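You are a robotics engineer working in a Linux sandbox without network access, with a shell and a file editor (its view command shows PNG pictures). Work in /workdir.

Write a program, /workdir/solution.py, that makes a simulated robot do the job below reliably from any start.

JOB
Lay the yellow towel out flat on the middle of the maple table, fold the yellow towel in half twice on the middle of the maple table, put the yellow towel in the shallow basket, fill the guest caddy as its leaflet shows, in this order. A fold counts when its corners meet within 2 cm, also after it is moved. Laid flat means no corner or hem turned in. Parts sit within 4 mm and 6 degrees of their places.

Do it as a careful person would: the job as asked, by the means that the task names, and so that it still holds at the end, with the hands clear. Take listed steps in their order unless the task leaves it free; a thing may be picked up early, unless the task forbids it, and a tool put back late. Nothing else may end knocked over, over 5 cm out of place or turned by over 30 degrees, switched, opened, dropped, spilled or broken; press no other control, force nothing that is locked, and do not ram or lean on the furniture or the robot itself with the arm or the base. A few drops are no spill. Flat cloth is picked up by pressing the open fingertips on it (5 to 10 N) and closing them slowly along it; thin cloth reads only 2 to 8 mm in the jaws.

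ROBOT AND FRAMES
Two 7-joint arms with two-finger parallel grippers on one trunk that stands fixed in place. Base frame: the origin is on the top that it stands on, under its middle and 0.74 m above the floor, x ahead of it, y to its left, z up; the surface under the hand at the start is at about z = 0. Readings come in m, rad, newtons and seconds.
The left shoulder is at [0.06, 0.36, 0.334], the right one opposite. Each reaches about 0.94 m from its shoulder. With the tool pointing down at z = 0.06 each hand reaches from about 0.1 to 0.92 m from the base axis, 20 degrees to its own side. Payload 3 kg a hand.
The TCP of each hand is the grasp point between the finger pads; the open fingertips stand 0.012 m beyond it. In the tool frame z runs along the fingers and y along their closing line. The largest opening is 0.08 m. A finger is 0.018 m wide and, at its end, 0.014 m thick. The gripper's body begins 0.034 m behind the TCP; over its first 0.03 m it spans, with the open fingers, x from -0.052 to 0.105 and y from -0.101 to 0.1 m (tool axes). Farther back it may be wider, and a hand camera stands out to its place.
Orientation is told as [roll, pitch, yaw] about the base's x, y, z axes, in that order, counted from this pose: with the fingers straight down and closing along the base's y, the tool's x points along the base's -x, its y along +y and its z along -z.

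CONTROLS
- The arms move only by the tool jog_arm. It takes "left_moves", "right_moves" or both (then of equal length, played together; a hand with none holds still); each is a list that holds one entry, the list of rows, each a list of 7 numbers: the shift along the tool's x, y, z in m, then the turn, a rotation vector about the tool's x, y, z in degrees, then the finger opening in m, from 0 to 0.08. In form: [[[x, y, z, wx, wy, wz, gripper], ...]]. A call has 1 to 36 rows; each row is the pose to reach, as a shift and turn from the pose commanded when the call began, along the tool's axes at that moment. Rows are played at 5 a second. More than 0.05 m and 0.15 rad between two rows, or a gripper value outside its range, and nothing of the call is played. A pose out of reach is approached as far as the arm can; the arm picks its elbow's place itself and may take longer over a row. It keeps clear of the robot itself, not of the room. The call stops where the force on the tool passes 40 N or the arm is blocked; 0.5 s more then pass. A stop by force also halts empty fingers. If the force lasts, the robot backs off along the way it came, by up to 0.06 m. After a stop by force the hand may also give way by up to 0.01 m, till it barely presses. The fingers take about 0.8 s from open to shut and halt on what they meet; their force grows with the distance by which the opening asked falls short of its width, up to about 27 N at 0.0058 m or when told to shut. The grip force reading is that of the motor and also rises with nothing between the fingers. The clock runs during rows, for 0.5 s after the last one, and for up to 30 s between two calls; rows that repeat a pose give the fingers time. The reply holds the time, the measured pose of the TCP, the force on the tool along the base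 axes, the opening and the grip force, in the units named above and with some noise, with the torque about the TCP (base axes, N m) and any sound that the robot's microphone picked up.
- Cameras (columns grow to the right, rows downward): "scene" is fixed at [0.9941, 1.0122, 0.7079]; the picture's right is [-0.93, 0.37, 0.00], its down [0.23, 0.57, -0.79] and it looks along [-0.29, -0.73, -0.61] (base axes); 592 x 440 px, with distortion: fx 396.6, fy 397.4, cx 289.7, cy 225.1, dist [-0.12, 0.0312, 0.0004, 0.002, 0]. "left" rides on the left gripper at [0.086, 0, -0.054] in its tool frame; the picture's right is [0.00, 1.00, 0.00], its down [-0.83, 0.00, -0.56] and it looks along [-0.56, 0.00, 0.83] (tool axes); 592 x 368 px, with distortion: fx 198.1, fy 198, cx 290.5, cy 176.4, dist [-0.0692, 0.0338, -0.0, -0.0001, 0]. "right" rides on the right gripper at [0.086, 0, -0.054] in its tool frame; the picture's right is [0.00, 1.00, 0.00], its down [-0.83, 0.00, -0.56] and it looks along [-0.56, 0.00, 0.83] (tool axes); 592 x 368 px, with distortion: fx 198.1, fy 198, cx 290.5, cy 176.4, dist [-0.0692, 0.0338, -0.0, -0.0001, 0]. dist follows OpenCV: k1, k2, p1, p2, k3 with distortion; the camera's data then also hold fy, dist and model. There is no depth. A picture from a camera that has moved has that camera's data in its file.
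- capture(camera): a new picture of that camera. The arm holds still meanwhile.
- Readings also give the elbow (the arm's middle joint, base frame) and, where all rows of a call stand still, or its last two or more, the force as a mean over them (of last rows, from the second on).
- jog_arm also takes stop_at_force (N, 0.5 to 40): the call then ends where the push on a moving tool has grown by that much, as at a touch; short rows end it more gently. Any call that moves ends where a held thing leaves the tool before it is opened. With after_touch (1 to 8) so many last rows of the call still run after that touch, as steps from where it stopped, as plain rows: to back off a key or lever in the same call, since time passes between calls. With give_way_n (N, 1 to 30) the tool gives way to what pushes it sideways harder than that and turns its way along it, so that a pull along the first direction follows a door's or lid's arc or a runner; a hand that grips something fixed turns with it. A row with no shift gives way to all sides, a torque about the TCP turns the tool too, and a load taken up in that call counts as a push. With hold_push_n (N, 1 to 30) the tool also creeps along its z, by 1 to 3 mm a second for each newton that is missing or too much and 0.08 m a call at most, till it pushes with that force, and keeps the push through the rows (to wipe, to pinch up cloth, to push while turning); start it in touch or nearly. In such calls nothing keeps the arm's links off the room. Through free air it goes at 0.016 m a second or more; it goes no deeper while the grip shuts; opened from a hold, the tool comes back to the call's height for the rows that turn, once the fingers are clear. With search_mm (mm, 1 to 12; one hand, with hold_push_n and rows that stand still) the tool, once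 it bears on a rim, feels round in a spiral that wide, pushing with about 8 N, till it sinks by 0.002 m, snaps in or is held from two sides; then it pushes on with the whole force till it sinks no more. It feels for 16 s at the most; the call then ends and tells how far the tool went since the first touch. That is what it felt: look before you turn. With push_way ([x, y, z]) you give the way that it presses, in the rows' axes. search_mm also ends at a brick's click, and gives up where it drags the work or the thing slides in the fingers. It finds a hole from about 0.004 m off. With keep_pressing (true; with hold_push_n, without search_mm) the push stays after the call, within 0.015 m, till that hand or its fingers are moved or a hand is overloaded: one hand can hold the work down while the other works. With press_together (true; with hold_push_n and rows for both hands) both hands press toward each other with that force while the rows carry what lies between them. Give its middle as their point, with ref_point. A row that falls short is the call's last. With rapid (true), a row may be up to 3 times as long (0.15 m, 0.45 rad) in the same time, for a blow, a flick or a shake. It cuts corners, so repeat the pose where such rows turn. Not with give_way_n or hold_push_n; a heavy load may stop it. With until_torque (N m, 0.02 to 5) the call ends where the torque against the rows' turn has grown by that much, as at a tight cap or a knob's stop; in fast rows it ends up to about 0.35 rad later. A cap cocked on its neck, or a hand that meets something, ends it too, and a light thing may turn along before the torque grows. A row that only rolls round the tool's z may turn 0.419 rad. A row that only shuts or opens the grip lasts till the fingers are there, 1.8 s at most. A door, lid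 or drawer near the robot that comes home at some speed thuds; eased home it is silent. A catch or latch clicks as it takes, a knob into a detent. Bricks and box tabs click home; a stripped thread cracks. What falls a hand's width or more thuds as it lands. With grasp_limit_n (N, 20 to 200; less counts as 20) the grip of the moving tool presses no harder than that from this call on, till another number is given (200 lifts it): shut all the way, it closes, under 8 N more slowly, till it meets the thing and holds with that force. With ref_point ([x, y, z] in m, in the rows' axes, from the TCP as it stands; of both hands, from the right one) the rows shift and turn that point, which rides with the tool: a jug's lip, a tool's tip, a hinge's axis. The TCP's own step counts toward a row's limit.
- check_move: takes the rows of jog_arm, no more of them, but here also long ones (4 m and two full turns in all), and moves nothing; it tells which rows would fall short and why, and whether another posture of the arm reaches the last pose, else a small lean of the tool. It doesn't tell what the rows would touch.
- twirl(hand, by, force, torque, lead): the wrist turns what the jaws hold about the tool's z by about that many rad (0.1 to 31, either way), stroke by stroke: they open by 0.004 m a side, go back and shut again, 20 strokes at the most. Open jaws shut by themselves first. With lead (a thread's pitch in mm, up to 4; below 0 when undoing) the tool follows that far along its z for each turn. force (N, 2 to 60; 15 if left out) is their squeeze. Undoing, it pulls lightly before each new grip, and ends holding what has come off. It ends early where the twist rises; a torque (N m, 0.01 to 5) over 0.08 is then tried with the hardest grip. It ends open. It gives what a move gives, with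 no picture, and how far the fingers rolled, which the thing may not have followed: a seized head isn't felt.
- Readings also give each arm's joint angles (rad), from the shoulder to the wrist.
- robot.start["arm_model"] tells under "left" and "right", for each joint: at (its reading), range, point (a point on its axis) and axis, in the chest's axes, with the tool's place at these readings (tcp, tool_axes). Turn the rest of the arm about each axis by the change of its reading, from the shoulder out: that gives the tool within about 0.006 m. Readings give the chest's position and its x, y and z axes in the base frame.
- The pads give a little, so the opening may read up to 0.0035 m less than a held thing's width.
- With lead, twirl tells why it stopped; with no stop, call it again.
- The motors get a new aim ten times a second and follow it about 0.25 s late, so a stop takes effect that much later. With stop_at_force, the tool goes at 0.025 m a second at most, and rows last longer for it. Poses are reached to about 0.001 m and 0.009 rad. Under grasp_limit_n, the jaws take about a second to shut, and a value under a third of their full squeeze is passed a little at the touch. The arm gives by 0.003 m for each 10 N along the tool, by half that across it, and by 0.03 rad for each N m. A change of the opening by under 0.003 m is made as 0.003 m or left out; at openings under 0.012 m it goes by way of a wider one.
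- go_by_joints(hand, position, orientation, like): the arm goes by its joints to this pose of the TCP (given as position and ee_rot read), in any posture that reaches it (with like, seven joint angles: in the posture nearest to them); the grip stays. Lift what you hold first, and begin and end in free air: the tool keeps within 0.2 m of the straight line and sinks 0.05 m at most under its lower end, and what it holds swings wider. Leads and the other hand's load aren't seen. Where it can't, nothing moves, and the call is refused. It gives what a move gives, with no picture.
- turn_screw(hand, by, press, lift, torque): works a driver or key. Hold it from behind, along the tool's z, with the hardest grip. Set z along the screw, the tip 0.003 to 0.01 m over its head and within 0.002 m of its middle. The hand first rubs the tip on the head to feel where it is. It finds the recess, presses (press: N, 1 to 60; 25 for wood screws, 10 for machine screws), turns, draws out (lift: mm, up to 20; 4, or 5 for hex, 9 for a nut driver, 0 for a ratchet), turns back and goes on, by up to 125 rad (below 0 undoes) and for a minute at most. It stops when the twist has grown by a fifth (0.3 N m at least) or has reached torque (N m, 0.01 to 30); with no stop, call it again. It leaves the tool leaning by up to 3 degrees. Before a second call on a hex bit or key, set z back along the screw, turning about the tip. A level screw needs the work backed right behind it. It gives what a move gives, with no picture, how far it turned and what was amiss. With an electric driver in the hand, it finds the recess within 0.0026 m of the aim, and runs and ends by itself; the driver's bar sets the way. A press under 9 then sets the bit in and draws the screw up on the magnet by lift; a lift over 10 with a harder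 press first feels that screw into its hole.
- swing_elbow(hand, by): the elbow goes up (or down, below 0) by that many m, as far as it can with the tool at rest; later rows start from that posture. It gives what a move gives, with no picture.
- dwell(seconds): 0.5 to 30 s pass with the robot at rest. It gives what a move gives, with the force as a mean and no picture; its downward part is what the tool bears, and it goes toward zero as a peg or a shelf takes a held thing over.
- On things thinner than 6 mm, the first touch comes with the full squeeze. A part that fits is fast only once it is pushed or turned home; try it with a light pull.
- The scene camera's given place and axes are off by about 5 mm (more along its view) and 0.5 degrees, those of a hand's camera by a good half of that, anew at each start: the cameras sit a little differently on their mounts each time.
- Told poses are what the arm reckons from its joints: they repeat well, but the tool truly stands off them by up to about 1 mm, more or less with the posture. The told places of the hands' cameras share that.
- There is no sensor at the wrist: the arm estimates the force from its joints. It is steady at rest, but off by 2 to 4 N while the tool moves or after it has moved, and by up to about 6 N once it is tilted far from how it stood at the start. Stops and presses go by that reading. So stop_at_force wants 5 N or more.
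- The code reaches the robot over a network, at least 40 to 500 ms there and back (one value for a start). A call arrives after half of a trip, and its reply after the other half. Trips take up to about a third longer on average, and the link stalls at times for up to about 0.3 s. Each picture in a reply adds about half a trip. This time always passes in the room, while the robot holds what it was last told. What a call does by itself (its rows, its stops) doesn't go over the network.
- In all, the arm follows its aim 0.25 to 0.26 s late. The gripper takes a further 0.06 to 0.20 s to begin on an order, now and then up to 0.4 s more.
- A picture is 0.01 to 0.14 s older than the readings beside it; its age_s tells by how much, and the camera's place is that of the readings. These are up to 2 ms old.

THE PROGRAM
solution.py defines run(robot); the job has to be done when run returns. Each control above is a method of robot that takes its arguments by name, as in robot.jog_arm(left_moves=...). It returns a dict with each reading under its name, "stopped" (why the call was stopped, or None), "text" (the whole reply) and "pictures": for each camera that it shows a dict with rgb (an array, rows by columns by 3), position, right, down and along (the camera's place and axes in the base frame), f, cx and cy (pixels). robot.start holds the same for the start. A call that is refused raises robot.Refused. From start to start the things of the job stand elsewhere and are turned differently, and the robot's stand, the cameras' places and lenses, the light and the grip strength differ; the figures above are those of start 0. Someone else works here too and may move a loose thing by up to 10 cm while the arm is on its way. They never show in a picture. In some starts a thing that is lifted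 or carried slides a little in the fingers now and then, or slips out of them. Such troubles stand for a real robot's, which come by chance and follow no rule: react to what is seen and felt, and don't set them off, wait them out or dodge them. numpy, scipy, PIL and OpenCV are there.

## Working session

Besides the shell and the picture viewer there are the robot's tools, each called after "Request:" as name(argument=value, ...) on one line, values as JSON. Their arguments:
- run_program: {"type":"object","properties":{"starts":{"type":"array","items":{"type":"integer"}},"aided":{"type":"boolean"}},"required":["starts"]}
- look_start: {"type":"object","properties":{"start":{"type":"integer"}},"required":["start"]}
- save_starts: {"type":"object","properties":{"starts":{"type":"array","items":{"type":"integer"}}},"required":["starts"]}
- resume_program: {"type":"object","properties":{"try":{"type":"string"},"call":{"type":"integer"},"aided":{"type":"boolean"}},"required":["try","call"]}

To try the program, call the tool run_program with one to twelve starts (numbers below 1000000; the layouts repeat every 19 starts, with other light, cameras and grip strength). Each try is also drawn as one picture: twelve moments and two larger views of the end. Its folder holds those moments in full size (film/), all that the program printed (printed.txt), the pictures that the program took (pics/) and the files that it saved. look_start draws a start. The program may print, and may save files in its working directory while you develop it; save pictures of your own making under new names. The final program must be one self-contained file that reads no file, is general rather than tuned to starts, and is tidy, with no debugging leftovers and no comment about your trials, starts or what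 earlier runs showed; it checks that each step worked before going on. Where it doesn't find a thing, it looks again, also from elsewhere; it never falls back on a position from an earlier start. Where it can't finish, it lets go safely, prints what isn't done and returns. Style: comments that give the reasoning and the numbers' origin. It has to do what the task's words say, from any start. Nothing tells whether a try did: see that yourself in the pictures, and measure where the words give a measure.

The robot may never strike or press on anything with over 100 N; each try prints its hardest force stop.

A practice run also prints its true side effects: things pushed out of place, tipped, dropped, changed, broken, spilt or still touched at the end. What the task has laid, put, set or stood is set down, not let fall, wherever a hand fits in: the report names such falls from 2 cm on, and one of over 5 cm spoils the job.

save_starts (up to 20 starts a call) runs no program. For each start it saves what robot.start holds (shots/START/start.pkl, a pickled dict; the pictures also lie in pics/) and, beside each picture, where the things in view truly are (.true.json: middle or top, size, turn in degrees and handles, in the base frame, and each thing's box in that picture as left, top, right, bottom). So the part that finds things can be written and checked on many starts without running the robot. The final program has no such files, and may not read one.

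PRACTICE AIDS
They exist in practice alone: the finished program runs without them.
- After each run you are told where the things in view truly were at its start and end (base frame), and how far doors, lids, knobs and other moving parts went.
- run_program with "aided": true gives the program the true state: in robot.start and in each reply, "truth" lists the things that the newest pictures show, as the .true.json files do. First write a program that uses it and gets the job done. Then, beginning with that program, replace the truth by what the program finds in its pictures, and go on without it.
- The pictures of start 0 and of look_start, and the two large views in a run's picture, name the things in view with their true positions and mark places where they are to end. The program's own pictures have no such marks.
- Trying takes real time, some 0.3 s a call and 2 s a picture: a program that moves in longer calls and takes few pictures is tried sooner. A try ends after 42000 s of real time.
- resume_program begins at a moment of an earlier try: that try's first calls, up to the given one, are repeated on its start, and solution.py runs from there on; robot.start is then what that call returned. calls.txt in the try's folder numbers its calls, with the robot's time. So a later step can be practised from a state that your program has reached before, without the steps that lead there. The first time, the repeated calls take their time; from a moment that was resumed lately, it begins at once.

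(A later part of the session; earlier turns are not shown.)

```bash
cd /workdir; for s in 1011; do echo == $s; grep -v "merit" runs/073_start$s/log.txt | sed 's/t=\([0-9]*\)\/[0-9]*/t=\1/; s/; the commanded pose is now the measured one//' | cut -c1-200 | awk '/Trouble: a pinch/{f=1} f' | head -32; done; grep -v "merit" runs/073_start1009/log.txt | tail -24 | cut -c1-200; grep -h "^END" runs/073_*/log.txt | cut -c1-150
```

```text
== 1011
Trouble: a pinch came up empty. 
look t=557 a0.36 280x165@568,331,100 f64 [[531,238,3],[582,178,3],[462,413,3],[562,451,9]] 0.37 
 pinched m2 [605.3,222.8,17.7,6.6,85.8]
 hangs 0.3692
look t=592 a0.38 302x155@580,320,90 f44 [[567,368,3],[555,451,3],[606,206,3],[610,145,5]] 0.38 
 pinched m1 [601.5,187.3,15.8,6.3,-74.4]
SHORT stopped in row 3 (left hand): the held thing left the tool [0.6,0.188,0.078,0.602,0.187,0.146] [0.6,0.5,-0.3,2.1,0.2,0.5,-1.2]
Trouble: stopped in row 3 (left hand): the held thing left the tool. 
look t=613 a0.38 305x150@580,318,88 f43 [[567,367,3],[555,452,3],[603,205,3],[604,142,4]] 0.38 
 pinched m2 [604.3,191.8,18.2,0.0,-180.1]
Trouble: a pinch came up empty. 
look t=633 a0.38 300x157@579,306,89 f43 [[569,354,3],[567,441,3],[606,196,3],[606,133,4]] 0.38 
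 pinched m3 [596.5,186.3,18.0,4.6,-166.0]
 hangs 0.3918
look t=664 a0.48 362x148@557,320,98 f48 [[535,425,3],[464,122,18],[653,156,3],[558,540,4]] 0.49 
 pinched m1 [498.8,151.7,17.2,7.7,-134.7]
 hangs 0.4449
trailed t=695 a1.04 1281x88@612,747,85 f95 [[608,219,8],[529,472,205],[539,459,5],[528,106,3]] 0.4 
 pinched m1 [516.8,147.5,15.7,6.3,103.3]
 taut 0.3349 0.3669 0.4449 0.0024 0.0035
look t=728 a0.54 409x193@601,282,89 f109 [[649,134,3],[687,499,10],[446,367,5],[712,68,7]] 0.53 
 hem -5.561 [0.622,0.082] [0.451,0.366] True True
 pinched m1 [483.8,339.0,16.6,7.0,30.4] [628.5,121.5,20.9,5.9,31.7]
 taut 0.2233 0.2943 0.39 0.0042 0.0056
Trouble: the towel is not to be seen. 
Trouble: the towel is not to be seen. 
Trouble: the towel is not to be seen. 
Trouble: the towel is not to be seen. 
Trouble: the towel is not to be seen. 
Trouble: the towel is not to be seen. 
Trouble: the towel is not to be seen. 
Trouble: the towel is not to be seen. 
  measured 0.9479 [0.17,-0.841,0.229]
SHORT stopped in row 5 (right hand): the held thing left the tool; the commanded pose is now the measured one [0.638,-0.015,0.152,0.638,-0.015,0.152] [0.278,0.604,0.297,1.71,-0.22,0.855,-1.597]
Trouble: stopped in row 5 (right hand): the held thing left the tool; the commanded pose is now the measured one. 
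  T trouble t=659 [12.1,67.9,-137.5] [0.65, 0.053, 0.015] [-0.001, 0.031] 90
shampoo grip 0 0 0 [8.0,8.0]
  measured 0.3438 [-2.3,1.3,5.7]
Trouble: the shampoo does not stand where it should. 
  T trouble t=682 [-20.7,62.0,-108.9] [0.65, 0.052, 0.015] [-0.001, 0.031] 90
shampoo grip 0 0 0 [8.0,8.0]
  measured 0.3854 [3.2,-1.0,-1.6]
Trouble: the shampoo does not stand where it should. 
  T trouble t=702 [-21.3,67.0,-110.3] [0.65, 0.052, 0.015] [-0.001, 0.031] 90
shampoo grip 0 0 0 [8.0,8.0]
  measured 0.5104 [3.5,-2.2,-6.1]
Trouble: the fingers did not close on the shampoo. 
  T trouble t=727 [22.4,56.1,-31.4] [0.65, 0.052, 0.015] [-0.001, 0.031] 90
shampoo grip 0 0 0 [8.0,8.0]
  measured 0.3646 [-2.7,0.3,2.7]
Trouble: the shampoo does not stand where it should. 
  T trouble t=747 [-20.9,68.1,-109.7] [0.65, 0.052, 0.015] [-0.001, 0.031] 90
Trouble: the shampoo does not stand anywhere in sight. 
  T trouble t=776 [157.1,253.8,-174.1] [0.65, 0.052, 0.015] [-0.001, 0.031] 90
basket now (array([0.477, 0.617]), np.float64(14.0)) (array([0.49 , 0.621]), np.float64(17.0)) 788.4
END t=788/1502  [[382,632,11],[383,654,11],[379,653,16],[375,639,27]] 0.27 GAP4 22
END t=601/975  [[442,449,11],[448,466,13],[447,465,19],[444,462,28]] 0.26 GAP4 18
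END t=716/1273  [[377,623,11],[376,605,11],[369,609,29],[379,623,18]] 0.27 GAP4 18
END t=587/984  [[409,130,16],[418,134,11],[402,129,27],[412,126,21]] 0.26 GAP4 17
END t=652/1131  [[553,336,11],[552,331,16],[553,330,22],[562,341,29]] 0.26 GAP4 14
END t=852/1470  [[410,588,25],[426,598,17],[423,596,11],[433,536,11]] 0.27 GAP4 62
END t=788/1502  [[382,632,11],[383,654,11],[379,653,16],[375,639,27]] 0.27 GAP4 22
END t=782/1378  [[642,371,28],[635,354,22],[635,356,14],[637,365,11]] 0.25 GAP4 18
```

```bash
cd /workdir; wc -l src/*.py; cat src/1_core.py
```

```text
  289 src/1_core.py
  406 src/2_vision.py
   57 src/3_common.py
  167 src/4_room.py
  472 src/5_towel.py
  210 src/6_caddy.py
   37 src/7_job.py
 1638 total
"""Lay the towel flat, fold it twice, put it in the basket, fill the guest caddy.

Lengths are in m and angles in degrees, in the base frame: x points to the table's front
edge, y to the robot's left.  Sizes of things are known; every place comes from pictures.
"""
from collections import namedtuple
from contextlib import suppress
from itertools import product

import cv2
import numpy as np
from scipy import ndimage, optimize
from scipy.spatial.transform import Rotation

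HANDS = LEFT, RIGHT = "left", "right"
UP = np.array([0.0, 0.0, 1.0])
TOOL_DOWN = np.diag([-1.0, 1.0, -1.0])  # the tool's axes at roll = pitch = yaw = 0
LENS = np.array([0.086, 0.0, -0.054])  # the hand camera in the tool frame
WIDE = 0.08  # the largest opening


class Trouble(Exception):
    """A step did not work; the caller looks again and retries."""


class Refusal(Trouble):
    """The robot turned a call down, and nothing has moved."""


# A picture that makes no sense may also end in an empty choice or a fit that fails.
MISHAPS = Trouble, ValueError, IndexError, cv2.error


# ------------------------------------------------------------------------------ geometry

def unit(v):
    return np.asarray(v, float) / max(np.linalg.norm(v), 1e-9)


def way(angle):
    """The level unit vector with this bearing."""
    return np.array([np.cos(np.radians(angle)), np.sin(np.radians(angle))])


def bearing(v):
    return np.degrees(np.arctan2(v[1], v[0]))


def nearest(angle, to, period=360):
    """The equivalent of an angle that lies closest to another."""
    return (angle - to + period / 2) % period - period / 2 + to


def spin(angle):
    """Rotation in the plane; points given as rows go into a thing's frame by p @ spin."""
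    return np.column_stack([way(angle), way(angle + 90)])


def about(axis, angle):
    return Rotation.from_euler(axis, angle, degrees=True).as_matrix()


def pointing(yaw, tilt=0.0, roll=0.0):
    """Tool axes: fingers down, swung by tilt towards the camera's side and by roll along
    the closing line, then turned about the vertical.  At yaw 0 the camera is on the
    robot's side."""
    return about("z", yaw) @ about("x", roll) @ about("y", tilt) @ TOOL_DOWN


def at(xy, z):
    """Points of the plane, raised to a height."""
    xy = np.asarray(xy, float)[..., :2]
    return np.concatenate([xy, np.full(xy.shape[:-1] + (1,), float(z))], axis=-1)


def circle(count):
    return way(np.arange(count) * 360 / count).T


def beyond_box(points, half):
    """Signed distance of points from a box of these half sizes round the origin."""
    over = np.abs(points) - half
    return np.linalg.norm(np.maximum(over, 0), axis=-1) + np.minimum(over.max(axis=-1), 0)


class Box(namedtuple("Box", "middle angle half")):
    """A rectangle on the table; angle is the bearing of its first axis."""

    def place(self, local):
        return self.middle + np.asarray(local) @ spin(self.angle).T

    def corners(self):
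        return self.place(np.array([[1, 1], [-1, 1], [-1, -1], [1, -1]]) * self.half)

    def outline(self):
        corners = self.corners()
        return np.linspace(corners, np.roll(corners, 1, axis=0), 16).reshape(-1, 2)

    def gap(self, points):
        return beyond_box((points - self.middle) @ spin(self.angle), self.half)


# ------------------------------------------------------------------------------ the robot

Pose = namedtuple("Pose", "point axes grip", defaults=(None, None))  # None keeps the last


class Arm:
    """One arm's kinematics, from the model that the robot tells."""

    def __init__(self, model, chest):
        self.rest = np.array(model["at"])
        self.low, self.high = np.array(model["range"]).T
        self.points = np.array(model["point"]) + chest
        self.axes = np.array([unit(a) for a in model["axis"]])
        self.tcp = np.array(model["tcp"]) + chest
        self.tool = np.array(model["tool_axes"]).T
        self.shoulder = self.points[0]

    def forward(self, joints):
        turn, shift, points, axes = np.eye(3), np.zeros(3), [], []
        steps = Rotation.from_rotvec(self.axes * (joints - self.rest)[:, None]).as_matrix()
        for step, point, axis in zip(steps, self.points, self.axes):
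            points.append(turn @ point + shift)
            axes.append(turn @ axis)
            shift = shift + turn @ (point - step @ point)
            turn = turn @ step
        return turn @ self.tcp + shift, turn @ self.tool, np.array(points), np.array(axes)

    def posture(self, point, axes):
        """Joints for a pose with the elbow on top (third joint at 0), or None."""
        aim = bearing(point - self.shoulder)
        twist = (bearing(axes[:, 1]) - 90 - aim) * np.sign(self.axes[6, 2])
        twist = np.radians(nearest(twist, np.degrees(self.low[6] + self.high[6]) / 2))
        joints = np.array([np.radians(aim) * np.sign(self.axes[0, 2]), 0.3, 0, 1.9, 0, 1, twist])
        free = [0, 1, 3, 4, 5, 6]
        for _ in range(40):
            joints = np.clip(joints, self.low + 0.05, self.high - 0.05)
            tcp, tool, points, spindles = self.forward(joints)
            miss = np.r_[point - tcp, 0.3 * Rotation.from_matrix(axes @ tool.T).as_rotvec()]
            if np.linalg.norm(miss) < 5e-4:
                return joints
            rates = np.r_[np.cross(spindles, tcp - points).T, 0.3 * spindles.T][:, free]
            step = np.linalg.solve(rates.T @ rates + 1e-4 * np.eye(6), rates.T @ miss)
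            joints[free] += np.clip(step, -0.4, 0.4)
        return None

    def stretch(self, point, axes):
        """Distance from shoulder to wrist; the straight arm has 0.719, the folded one 0.23.
        The wrist lies 0.207 behind the TCP and 0.088 off the tool's axis."""
        back = point - 0.207 * axes[:, 2] - self.shoulder
        along = back @ axes[:, 2]
        return np.hypot(along, np.linalg.norm(back - along * axes[:, 2]) - 0.088)

    def leaned(self, point, axes):
        """The axes, with the fingers swung away from the shoulder if the reach needs it."""
        hinge = unit(np.cross(point - self.shoulder, UP))
        for angle in np.radians(np.arange(0, 46, 2)):
            swung = Rotation.from_rotvec(hinge * angle).as_matrix() @ axes
            if self.stretch(point, swung) < 0.69:
                break
        return swung


class Robot:
    """The controls, spoken to in poses of the base frame."""

    def __init__(self, link):
        self.link, self.now = link, link.start
        chest = np.array(self.now["chest position"])
        self.arm = {h: Arm(self.now["arm_model"][h], chest) for h in HANDS}
        self.grip = {h: self.width(h) if self.width(h) > 0.015 else 0.0 for h in HANDS}
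        self.mount = {h: np.zeros(6) for h in HANDS}  # each camera's error on its mount

    def point(self, hand):
        return np.array(self.now[hand + "_position"])

    def axes(self, hand):
        return Rotation.from_euler("xyz", self.now[hand + "_ee_rot"]).as_matrix() @ TOOL_DOWN

    def yaw(self, hand):
        return nearest(bearing(self.axes(hand)[:, 1]) - 90, self.mid_yaw(hand, self.point(hand)))

    def width(self, hand):
        return self.now[hand + "_grip_width"]

    def reach(self, hand, point, yaw, grip=None, roll=0.0):
        """A pose that points down as steeply as the reach allows."""
        point = np.array(point, float)
        return Pose(point, self.arm[hand].leaned(point, pointing(yaw, 0, roll)), grip)

    def look(self, hand):
        reply = self.link.capture(camera=hand)
        return Picture(reply["pictures"][hand], self.mount[hand])

    def call(self, control, **arguments):
        try:
            self.now = getattr(self.link, control)(**arguments)
        except self.link.Refused as refusal:
            raise Refusal(f"{control} was refused: {refusal}") from None
        return self.now["stopped"]

    def play(self, paths, **options):
        """Plays poses row by row and returns why the call stopped, if it did.  A call
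        without options is meant to arrive, so there a stop is trouble."""
        for first in range(0, len(next(iter(paths.values()))), 36):
            part = {h: path[first:first + 36] for h, path in paths.items()}
            rows = {}
            for hand, poses in part.items():
                origin, back = self.point(hand), self.axes(hand).T
                rows[hand + "_moves"] = [[np.r_[
                    back @ (p.point - origin),
                    Rotation.from_matrix(back @ p.axes).as_rotvec(degrees=True),
                    np.clip(p.grip, 0, WIDE)].tolist() for p in poses]]
                self.grip[hand] = poses[-1].grip
            stopped = self.call("jog_arm", **rows, **options)
            short = max(np.linalg.norm(self.point(h) - p[-1].point) for h, p in part.items())
            if not options and (stopped or short > 0.015):
                note('SHORT',stopped,*[np.r_[self.point(h),p[-1].point] for h,p in part.items()],*[np.array(self.now[h+'_joint angles']) for h in part])  #DBG
                raise Trouble(stopped or f"a hand fell {short * 1000:.0f} mm short")
            if stopped:
                return stopped
        return None

    def move(self, ways, step=0.045, rest=0, **options):
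        """Takes the hands through their waypoints together, by at most step and 0.14 rad
        a row (0.4 rad when only rolling), and then stands still for rest rows."""
        paths = {h: [Pose(self.point(h), self.axes(h), self.grip[h])] for h in ways}
        for goals in zip(*ways.values()):
            legs, count = {}, 1
            for hand, goal in zip(ways, goals):
                old = paths[hand][-1]
                new = Pose(*(o if g is None else np.asarray(g, float) for o, g in zip(old, goal)))
                turn = Rotation.from_matrix(old.axes.T @ new.axes).as_rotvec()
                shift = np.linalg.norm(new.point - old.point)
                rolls = shift < 1e-6 and np.linalg.norm(turn[:2]) < 1e-6
                count = max(count, shift / step, np.linalg.norm(turn) / (0.4 if rolls else 0.14))
                legs[hand] = old, new, turn
            for t in np.linspace(0, 1, int(np.ceil(count)) + 1)[1:]:
                for hand, (old, new, turn) in legs.items():
                    paths[hand].append(Pose(old.point + t * (new.point - old.point),
                                            old.axes @ Rotation.from_rotvec(t * turn).as_matrix(),
                                            old.grip + t * (new.grip - old.grip)))
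        return self.play({h: p[1:] + p[-1:] * rest for h, p in paths.items()}, **options)

    def go(self, hand, *poses, **options):
        return self.move({hand: poses}, **options)

    def by_joints(self, hand, pose):
        """Goes to a pose in the posture with the elbow on top."""
        joints = self.arm[hand].posture(pose.point, pose.axes)
        if joints is None:
            raise Trouble(f"the {hand} hand cannot reach {np.round(pose.point, 2)}")
        angles = Rotation.from_matrix(pose.axes @ TOOL_DOWN).as_euler("xyz")
        stopped = self.call("go_by_joints", hand=hand, position=pose.point.tolist(),
                            orientation=angles.tolist(), like=joints.tolist())
        if stopped:
            raise Trouble(stopped)

    def travel(self, goals):
        """A move through free air.  Rows turn the short way round, so a long turn of the
        wrist starts with a plain roll.  They also let the elbow wander, so an arm whose
        elbow has sunk goes by its joints."""
        for hand, goal in goals.items():
            now, then = self.now[hand + "_joint angles"], self.arm[hand].posture(goal.point, goal.axes)
            if then is None:  # the rows may still get there, with the elbow to one side
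                continue
            roll = np.degrees(then[6] - now[6]) * (1 if hand == RIGHT else -1)
            if abs(now[2]) > 0.7 and self.point(hand)[2] > 0.2 and goal.point[2] > 0.2:
                with suppress(Refusal):  # where it finds no way, the rows may
                    self.by_joints(hand, goal)
                    continue
            if abs(roll) > 75:
                self.go(hand, *(Pose(None, self.axes(hand) @ about("z", roll * k)) for k in (0.4, 0.8)))
        self.move({hand: [goal] for hand, goal in goals.items()})

    def mid_yaw(self, hand, xy):
        """The middle of the wrist's range of 328 degrees: 45 inwards of the arm's bearing."""
        return bearing(xy[:2] - self.arm[hand].shoulder[:2]) + (45 if hand == RIGHT else -45)

    def yaws(self, hand, xy):
        return 10 * (round(self.mid_yaw(hand, xy) / 10) + np.arange(-14, 15))


def overhead(xy, height, yaw=0.0, tilt=15.0, grip=WIDE):
    """The pose that puts a hand's camera at this place."""
    axes = pointing(yaw, tilt)
    return Pose(at(xy, height) - axes @ LENS, axes, grip)
```

```bash
cd /workdir; cat src/5_towel.py | head -420
```

```text
# ------------------------------------------------------------------------------ the towel

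# A pinch: the jaws' opening, the TCP's height with the fingertips on the cloth, the push.
Pinch = namedtuple("Pinch", "opening z push")
CORNER = Pinch(0.046, 0.018, 8)
# By layers: the thicker the stack, the more has to be gathered to lift its lowest layer.
STACK = {1: Pinch(0.05, 0.018, 8), 2: Pinch(0.056, 0.023, 9), 4: Pinch(WIDE, 0.032, 10)}
# By layers: how the hanging stack is drawn in, as x from the table's edge, z, the hands' roll
# and their common sway.  It is 3 cm thick at its foot, and all of that has to clear the edge at
# first.  A bend at the fingers shears the layers, so they roll as far as the table allows; the
# sway keeps the nearer arm's wrist from going straight.
DRAW_IN = {1: ((0.033, 0.151, 30, 0), (-0.032, 0.042, 25, 0), (-0.092, 0.034, 15, 0), (-0.21, 0.028, 10, 0)),
           2: ((0.033, 0.083, 30, 0), (-0.032, 0.042, 25, 5), (-0.092, 0.036, 23, 11), (-0.15, 0.034, 21, 11))}
PULL = {LEFT: -90, RIGHT: 90}  # the bearing of the cloth from each hand when both hold it


def pinch_spot(outline, tip, closing, deeper):
    """The place nearest to a tip at which both fingertips stand wholly on the cloth, or
    evenly astride it where it is too narrow for that."""
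    spots = Sheet(tip, (0.07, 0.07), 0.003).xy.reshape(-1, 2)
    spots = spots[np.linalg.norm(spots - tip, axis=1) < 0.048 + 1.4 * deeper]
    pad = way(closing) * (CORNER.opening / 2 + 0.007)
    lack = sum(np.maximum(need + deeper - depth_in(outline, spots + shift), 0) ** 2
               for shift, need in ((-pad, 0.01), (0, 0.016), (pad, 0.01)))
    return spots[np.argmin(np.linalg.norm(spots - tip, axis=1) + lack / 0.002)]


def back_to_back(middle, z, span, angle=90, lean=10, roll=0):
    """Poses of both hands, the left at this bearing from the right.  They lean apart so that
    their bodies have room; roll swings the fingers towards the table's front edge."""
    half, (left, right) = way(angle) * span / 2, np.broadcast_to(lean, 2)
    return {LEFT: Pose(at(middle + half, z), pointing(angle - 180, -left, roll)),
            RIGHT: Pose(at(middle - half, z), pointing(angle, -right, -roll))}


class Towel:
    """Spreads, folds and stows the towel."""

    def __init__(self, robot, room):
        self.robot, self.room = robot, room
        self.misses = 0  # pinches in a row that lifted nothing; each changes the next a little
        self.done = 0  # how many of its steps are done
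        self.box = None  # the rectangle that the towel should fill now
        self.crease = None  # the side of the basket to which the last crease points
        tray, caddy = (box.corners()[:, 1].max() for box in (room.tray, room.caddy))
        # Lying flat it keeps 2 cm from the front edge, and as far from tray and caddy as the
        # right arm's reach to its middle allows.
        self.middle = np.array([room.edge - 0.157, min(max(tray + 0.26, caddy + 0.245), 0.32)])
        self.y_wide = max(self.middle[1], caddy + 0.265)  # for its diagonal
        # The right hand's y in the folds: clear of tray and caddy, and within its reach.
        self.y_fold = max(min(max(tray + 0.12, caddy + 0.06), 0.155), caddy + 0.04)
        note('towel plan', self.middle, self.y_wide, self.y_fold)  #DBG

    # ---- hands

    def together(self, steps, **options):
        return self.robot.move({hand: [step[hand] for step in steps] for hand in steps[0]}, **options)

    def holds(self, hand):
        return self.robot.grip[hand] == 0 and self.robot.width(hand) > 0.002

    def aside(self):
        """The right hand's place while the left one works."""
        return Pose(np.array([0.52, self.middle[1] - 0.45, 0.3]), pointing(30), CORNER.opening)

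    def pinch(self, poses, kind):
        """Presses the open fingertips on the cloth and closes them along it."""
        robot = self.robot
        for hand, pose in poses.items():
            robot.travel({hand: Pose(pose.point + UP * 0.1, pose.axes, kind.opening)})
        self.together([{hand: Pose(pose.point + UP * 0.02) for hand, pose in poses.items()}], step=0.03)
        self.together([poses], step=0.005, stop_at_force=12)
        opening, wait = kind.opening, 4
        for _ in range(4):  # cloth that slips under the fingers stops the call; they close on
            grips = [opening] * wait + list(np.linspace(opening, 0, 2 + int(opening / 0.007))[1:])
            if not robot.play({h: [Pose(robot.point(h), robot.axes(h), grip) for grip in grips] for h in poses},
                              hold_push_n=kind.push):
                break
            opening, wait = max(map(robot.width, poses)), 0
        note(' pinched', 'm%d' % self.misses, *[np.r_[robot.point(h) * 1000, robot.width(h) * 1000, robot.yaw(h)] for h in poses])  #DBG
        if not all(map(self.holds, poses)):
            self.let_go(poses)
            raise Trouble("a pinch came up empty")

    def unpinch(self, hands, kind, ahead=(0, 0)):
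        """Opening under pressure undoes a pinch.  If a way ahead is given, the hands follow
        it so that their rear fingers stay where they are."""
        robot, rows = self.robot, {}
        for hand in hands:
            point, axes, shut = robot.point(hand), robot.axes(hand), robot.width(hand)
            grips = np.r_[np.linspace(shut + 0.003, kind.opening, 9), kind.opening]
            rows[hand] = [Pose(point, axes, 0.0)] * 4 + [Pose(point + at(ahead, 0) * (g - shut) / 2, axes, g) for g in grips]
        robot.play(rows, hold_push_n=kind.push)
        self.lift(hands, 0.09)

    def pick_up(self, poses, by):
        self.misses += 1
        self.pinch(poses, CORNER)
        try:
            self.lift(poses, by)
        except Trouble:  # what a hand still holds goes back to where it lay
            self.together([{hand: Pose(pose.point + UP * 0.01) for hand, pose in poses.items()}], step=0.03)
            self.let_go(poses)
            raise
        self.misses = 0

    def lift(self, hands, by):
        self.together([{hand: Pose(self.robot.point(hand) + UP * by) for hand in hands}], step=0.03)

    def let_go(self, hands, stroke=()):
        """Opens the fingers, takes them through the poses of a stroke, if any, and lifts them."""
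        robot = self.robot
        self.together([{hand: Pose(None, None, CORNER.opening) for hand in hands}], rest=1)
        if stroke:
            self.together(stroke, step=0.015)
        self.together([{h: Pose(at(robot.point(h), max(robot.point(h)[2], 0.13))) for h in hands}], step=0.03)

    def set_down(self):
        """After a mishap: what the hands still hold is brought down over the free space.  If
        it slips on the way, the hands are looked over anew; if they are stuck, they open."""
        try:
            persist(self.empty_hands, lambda: None)
        except Trouble:
            self.together([{hand: Pose(None, None, CORNER.opening) for hand in HANDS}], rest=1)

    def empty_hands(self):
        robot = self.robot
        for hand in HANDS:
            if robot.point(hand)[2] < 0.05 or robot.grip[hand] == 0 and not self.holds(hand):
                self.let_go([hand])
        full = [hand for hand in HANDS if self.holds(hand)]
        if len(full) == 1:
            idle = other(full[0])
            robot.go(idle, Pose(at(robot.point(idle), max(robot.point(idle)[2], 0.2))))
            robot.travel({idle: parked(idle)})
        if full:
            free = self.middle if len(full) == 2 else [self.middle[0], self.y_fold + 0.09]
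            shift = free - np.mean([robot.point(hand)[:2] for hand in full], axis=0)
            path = [{h: at(robot.point(h)[:2] + shift + [x, 0], z) for h in full} for x, z in ((0.03, 0.3), (-0.03, 0.06))]
            self.together([{h: Pose(p, robot.arm[h].leaned(p, robot.axes(h))) for h, p in step.items()} for step in path],
                          step=0.03)
            self.let_go(full)

    def look(self, xy=None, z=0.005, yaw=0):
        """A picture of the work space, or of a place, and the towel's outline in it."""
        def finder(picture):
            outline = find_outline(picture, z)
            return None if outline is None else (picture, outline)
        robot, xy = self.robot, self.middle if xy is None else xy
        eye = np.array([xy[0], max(xy[1], -0.02)]) - 0.03 * way(yaw)  # the left arm's reach
        robot.travel({RIGHT: self.aside(), LEFT: overhead(eye, 0.38, yaw, 15, None)})
        seen = finder(robot.look(LEFT)) or search(robot, LEFT, finder, "towel", xy - [0.1, 0], 0.5)
        report(robot, 'look', seen[1])  #DBG
        return seen

    def measure(self, xy, z, yaw=0):
        """The towel's rectangle and its flaw.  In views from opposite sides the errors of
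        the camera's mounting and of the assumed height cancel."""
        boxes, flaws = zip(*(fit_cloth(self.look(xy, z, yaw - turn)[1]) for turn in (0, 180)))
        return Box(*(np.mean(values, axis=0) for values in zip(*boxes))), np.mean(flaws)

    # ---- spreading

    def corner_grip(self, hand, outline, tip, inward, skew, both):
        """A pose for pinching a tip, with the closing line about skew off the inward way,
        and the hand's yaw once it pulls against the other.  The fingers may lean about their
        closing line only, or one of them would miss the cloth."""
        robot, options = self.robot, []
        for closing in bearing(inward) + skew + np.array([0, 30, -30, 60, -60, 90]):
            xy = pinch_spot(outline, tip, closing, 0.004 * (self.misses % 4))
            centre, later = robot.mid_yaw(hand, xy), robot.mid_yaw(hand, self.middle - 0.18 * way(PULL[hand]))
            for side, tilt in product((-90, 90), (0, -10, 10, -20, 20)):
                yaw = nearest(closing + side, centre)
                held = nearest(yaw + PULL[hand] - bearing(inward), later)
                pose = Pose(at(xy, CORNER.z), pointing(yaw, tilt))
                body = pose.point + hand_underside(CORNER.opening) @ pose.axes.T
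                if (max(abs(yaw - centre), abs(held - later)) < 148 and (abs(held - yaw) < 150 or not both)
                        and robot.arm[hand].stretch(*pose[:2]) < 0.695 and self.room.clearance(body) > 0.004):
                    options.append((abs(tilt) + 0.08 * abs(held + 0.1 * PULL[hand]), pose, held))
            if options:
                return min(options, key=lambda option: option[0])[1:]
        return None

    def pinch_tip(self, hand, outline, tips):
        """Takes the first of these tips that it can and returns the hand's yaw for pulling.
        Closing across the tip, both fingers meet cloth of the same thickness; a corner that
        lies quite flat may only give in to the next try, along a hem."""
        grips = (self.corner_grip(hand, outline, tip.xy, sum(tip.sides), 90 + 45 * self.misses, hand == RIGHT)
                 for tip in tips)
        pose, yaw = next(filter(None, grips), (None, None))
        if pose is None:
            raise Trouble("no tip of the towel is within reach")
        self.pick_up({hand: pose}, 0.13)
        return yaw

    def dangle(self, point, yaw):
        """The left hand's pose with the towel hanging from it, as near this yaw as it can."""
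        centre = self.robot.mid_yaw(LEFT, np.array(point))
        return self.robot.reach(LEFT, point, np.clip(yaw, centre - 145, centre + 145))

    def hang(self, yaw):
        """Lets the towel hang from the left hand and returns how long it hangs, seen from
        the side by the right hand."""
        robot, top = self.robot, at(self.middle - [0.03, 0.2], 0.57)
        robot.travel({LEFT: self.dangle(top, yaw), RIGHT: overhead(top[:2] - [0, 0.33], 0.3, 90, -35, None)})
        robot.call("dwell", seconds=0.5)
        picture = robot.look(RIGHT)
        mask = towel_mask(picture)
        if mask is None or not self.holds(LEFT):
            raise Trouble("the towel does not hang from the hand")
        rays = picture.rays(np.argwhere(mask)[:, ::-1])
        heights = picture.eye[2] + rays[:, 2] * (top[1] - picture.eye[1]) / np.maximum(rays[:, 1], 0.1)
        return float(np.clip(top[2] - np.percentile(heights, 0.1), 0.28, 0.52))

    def trail(self, length, yaw):
        """Draws the hanging towel to the left, so that its lowest tip trails on the table."""
        robot, (x, y) = self.robot, self.middle
        path = (x - 0.03, y - 0.2, length + 0.035), (x - 0.02, y + 0.08, length - 0.1), (x - 0.02, y + 0.2, max(length - 0.22, 0.08))
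        robot.move({LEFT: [self.dangle(point, yaw) for point in path], RIGHT: [Pose(None), self.aside(), Pose(None)]},
                   step=0.04)

    def trailing_tips(self, outline):
        end = outline[np.argmin(outline[:, 1])]
        tips = sorted(find_tips(outline), key=lambda tip: tip.xy[1] + 0.006 * tip.flaw)
        return [tip for tip in tips if tip.xy[1] < end[1] + 0.03] + [Tip(end, [way(45), way(135)], 9)]

    def catch_trailing_tip(self):
        robot = self.robot
        robot.travel({RIGHT: robot.reach(RIGHT, at(self.middle - [0.01, 0.13], 0.23), 30)})
        outline = find_outline(robot.look(RIGHT))
        if outline is None:
            raise Trouble("the trailing towel is not to be seen")
        report(robot, 'trailed', outline)  #DBG
        return self.pinch_tip(RIGHT, outline, self.trailing_tips(outline)[:1])

    def abreast(self, yaws, y, span, path):
        """Poses of two hands that hold the towel by an edge along y, for each (x, z)."""
        return [{hand: self.robot.reach(hand, (x, y - way(PULL[hand])[1] * span / 2, z), yaws[hand])
                 for hand in HANDS} for x, z in path]

    def stretch(self, yaws, y, slack, most):
        """Holds the towel up and draws the hands apart until it is taut; returns the span."""
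        self.together(self.abreast(yaws, y, slack, [(0.5, 0.32)]))
        self.together(self.abreast(yaws, y, most, [(0.5, 0.32)]), step=0.01, stop_at_force=5)
        span = np.linalg.norm(self.robot.point(LEFT) - self.robot.point(RIGHT))
        note(' taut', slack, span, most, *map(self.robot.width, HANDS))  #DBG
        if not all(map(self.holds, HANDS)):
            raise Trouble("the towel slid out of the fingers")
        return span

    def lay_diagonal(self, outline):
        """Whatever point the towel hangs by, a corner is lowest; hanging by a corner, the
        opposite one is.  Stretched between these two and laid down, it shows the other two
        corners as two flaps."""
        robot, x = self.robot, self.room.edge
        tips = sorted(find_tips(outline), key=lambda tip: tip.flaw)
        tips = tips[self.misses // 3:] + tips + self.trailing_tips(outline)
        for _ in range(5):
            yaw = self.pinch_tip(LEFT, outline, tips)
            length = self.hang(yaw)
            note(' hangs', length)  #DBG
            self.trail(length, yaw)
            if length > 0.425:  # the diagonal is 0.497, less what the pinch takes
                break
            robot.go(LEFT, robot.reach(LEFT, at(self.middle + [-0.02, 0.18], 0.07), yaw))
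            self.let_go([LEFT])
            _, outline = self.look()
            tips = self.trailing_tips(outline)
        else:
            raise Trouble("no corner of the towel was caught")
        yaws = {LEFT: yaw, RIGHT: persist(self.catch_trailing_tip, lambda: None, 4)}
        span = self.stretch(yaws, self.y_wide, length - 0.11, length) - 0.025
        self.together(self.abreast(yaws, self.y_wide, span, [(x - 0.3, 0.26), (x - 0.2, 0.18), (x - 0.09, 0.08), (x - 0.05, 0.03)]),
                      step=0.035)
        self.let_go(HANDS)

    def long_hem(self, picture, outline):
        """Grips for the two ends of a long hem that nothing lies on, or None.  The fingers
        close along the hem, for a pleat across the pull holds best."""
        hems = []
        for tip, side in product(find_tips(outline), (0, 1)):
            if tip.flaw < 1.3:
                points, clear = trace_hem(picture, tip, side)
                length = np.linalg.norm(points[-1] - points[0])
                if length > 0.3 and clear > 0.85:
                    ends = min(t.flaw + 40 * np.linalg.norm(t.xy - points[-1]) for t in find_tips(outline))
                    hems.append((tip.flaw + min(ends, 3) + 20 * abs(length - 0.405) - 10 * clear + 2 * points[:, 0].mean(), points))
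        for cost, points in sorted(hems, key=lambda hem: hem[0]):
            right, left = points[[0, -1]] if points[0, 1] < points[-1, 1] else points[[-1, 0]]
            grips = {LEFT: self.corner_grip(LEFT, outline, left, right - left, 0, True),
                     RIGHT: self.corner_grip(RIGHT, outline, right, left - right, 0, True)}
            note(' hem', cost, right, left, bool(grips[LEFT]), bool(grips[RIGHT]))  #DBG
            if all(grips.values()):
                return grips
        return None

    def lay_by_hem(self, grips, nearly_flat):
        """Lifts the towel by a long hem, so that it falls open, and lays it down.  The hem
        that was not held comes out straight, so a first lay leaves that one on the near side
        for the last lay, which draws the towel in over the table's edge."""
        x, y = self.room.edge, self.middle[1]
        self.pick_up({hand: grip[0] for hand, grip in grips.items()}, 0.1)
        span = np.linalg.norm(self.robot.point(LEFT) - self.robot.point(RIGHT))
        yaws = {hand: grip[1] for hand, grip in grips.items()}
        span = self.stretch(yaws, y, min(span - 0.04, 0.3), 0.39) - 0.012
        if nearly_flat:
            self.together(self.abreast(yaws, y, span, [(x + 0.035, 0.31)]), rest=6)  # till it stops swinging
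            near = self.middle[0] - TOWEL_HALF[1] + 0.015
            path = [(x + 0.025, 0.22), (near + 0.04, 0.045), (near, 0.022)]
        else:
            path = [(x - 0.32, 0.3), (x - 0.29, 0.26), (x - 0.06, 0.04), (x - 0.03, 0.025)]
        self.together(self.abreast(yaws, y, span, path), step=0.03)
        self.let_go(HANDS)

    def lies_flat(self, outline):
        box, flaw = fit_cloth(outline)
        return (share_open(outline) > 0.93 and flaw < 0.018 and (box.half > TOWEL_HALF - [0.011, 0.006]).all()
                and abs(box.angle - 90) < 10 and np.linalg.norm(box.middle - self.middle) < 0.035)

    def spread(self):
        """Looks and acts until the towel lies flat in its place."""
        before = 0.0  # how open it lay before the last lay by a hem
        for _ in range(24):
            try:
                picture, outline = self.look()
                if self.lies_flat(outline):
                    return
                share = share_open(outline)
                grips = self.misses < 4 and (share > 0.8 or share > before + 0.08) and self.long_hem(picture, outline)
                if grips:
                    self.lay_by_hem(grips, share > 0.72)
                else:
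                    self.lay_diagonal(outline)
                before = share if grips else 0.0
            except MISHAPS as trouble:
                tell(trouble)
                self.set_down()
        raise Trouble("the towel would not lie flat")

    # ---- folding

    def inspect(self, layers):
        """Measures the towel and checks it against the rectangle that it should fill.  Halves
        that miss each other by 2 cm make that 1 cm too wide or crooked."""
        box, flaw = self.measure(self.box.middle, layers * LAYER - 0.003)
        note('check', layers, (box.half - self.box.half) * 2000, flaw * 1000, box.middle, box.angle)  #DBG
        flaws, sizes = {1: (0.018, 0.009), 2: (0.016, 0.005), 4: (0.013, 0.0045)}[layers]
        if flaw > flaws or not (np.abs(box.half - self.box.half) < sizes).all():
            raise Trouble("the towel's corners do not meet" if layers > 1 else "the towel is not flat")
        return box

    def fold(self, layers):
        """Lifts the towel by its middle line, so that the halves hang evenly side by side.
        Turned, and drawn in over the table's edge, they stay straight and together; the new
        crease ends as the near side."""
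        robot, edge, kind = self.robot, self.room.edge, STACK[layers]
        # After a miss, more cloth is gathered, and harder.
        kind = kind._replace(opening=kind.opening + 0.012 * min(self.misses, 2), push=kind.push + min(self.misses, 1))
        box = self.inspect(layers)
        length, span = box.half[0], 2 * box.half[1] - 0.04
        lean = 10 if layers == 1 else 21  # one behind the other, the wrists need 0.3 between them
        side = 1 if self.middle[1] > 0 else -1  # the nearer arm takes the far end of the line
        angle = nearest(box.angle + 90, 90 - 90 * side, 180)
        line, high, y = box.middle, length + 0.028, self.y_fold + span / 2
        self.misses += 1
        self.pinch(back_to_back(line, kind.z, span, angle, lean), kind)
        # Two layers doubled read 8 to 11 mm in the jaws, one alone 4 to 7.5 mm.
        if layers == 2 and min(map(robot.width, HANDS)) < 0.0078:
            self.unpinch(HANDS, kind)
            raise Trouble("a layer of the towel was left behind")
        self.together([back_to_back(line, high, span, angle, lean)], step=0.03)
        note('  lifted', *map(robot.width, HANDS))  #DBG
        self.misses, path = 0, DRAW_IN[layers]
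        self.together([back_to_back(line + t * ([0.6, y] - line), high, span, angle + t * (90 - angle), lean)
                       for t in np.arange(1, 7) / 6] + [back_to_back([edge + path[0][0], y], high, span, roll=30)], rest=3)
        self.together([back_to_back([edge + x, y], z, span, 90, (10 + side * sway, 10 - side * sway), roll)
                       for x, z, roll, sway in path], step=0.025)
        note('  laid', *map(robot.width, HANDS))  #DBG
        # A stroke lays over the pleats that stand at the ends of the first crease.  The hands
        # come upright for it, or their bodies would meet the waiting basket.
        stroke = [back_to_back([edge + path[-1][0] - back, y], 0.033, span) for back in (0.015, 0.045)]
        self.let_go(HANDS, stroke if layers == 1 else ())
        half = np.array([box.half[1], length / 2])
        self.box = Box(np.array([edge + path[-1][0] - 0.02 + half[1], y]), 90, half)
        self.ends, self.order = 90 - angle, None  #DBG

    # ---- stowing

    def stow(self):
        """Both hands pinch all four layers next to the last crease, where they are tied to
        each other, and draw the towel in over the basket's far rim.  Held at both ends it
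        stays straight, and the rim makes its loose edges trail."""
        robot, kind = self.robot, STACK[4]
        box, basket = self.inspect(4), self.room.basket
        # The right hand leans only as its reach needs, for that takes its wrist towards the leaflet.
        right = np.interp(self.room.y_mid, [0.08, 0.33], [2, 20])
        lean = max(24 - right, 10), right
        span, aim = 2 * box.half[0] - 0.05, nearest(basket.angle, 90, 180)
        line = box.middle + (box.half[1] - kind.opening / 2 - 0.007) * way(box.angle + 90)
        stack(self, 'start', box.angle + 90)  #DBG
        self.pinch(back_to_back(line, kind.z, span, box.angle, lean), kind)
        stack(self, 'pinch', box.angle + 90)  #DBG
        low = max(robot.point(hand)[2] for hand in HANDS) + BASKET_FLOOR + 0.002

        def over(*path):
            return [back_to_back(basket.middle + u * way(aim - 90), z, span, aim, lean) for u, z in path]
        self.together([back_to_back(line, 0.15, span, box.angle, lean)], step=0.025)
        stack(self, 'hang ', box.angle + 90)  #DBG
        self.together(over((0.15, 0.15), (0.11, 0.12)), step=0.03)
        self.together(over((0.06, 0.085), (0.025, 0.058), (0.005, 0.043), (-0.015, low)), step=0.014)
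        stack(self, 'down ', aim + 90)  #DBG
        if not all(map(self.holds, HANDS)):
            raise Trouble("the towel slid out of the fingers")
        self.unpinch(HANDS, kind, way(aim + 90))
        stack(self, 'open ', aim + 90); self.ends0 = self.ends - basket.angle  #DBG
        self.box, self.crease = box, aim + 90 - basket.angle

    def smooth(self):
        """Pats down the pleat that the pinch has left, until the towel is as wide as before."""
```

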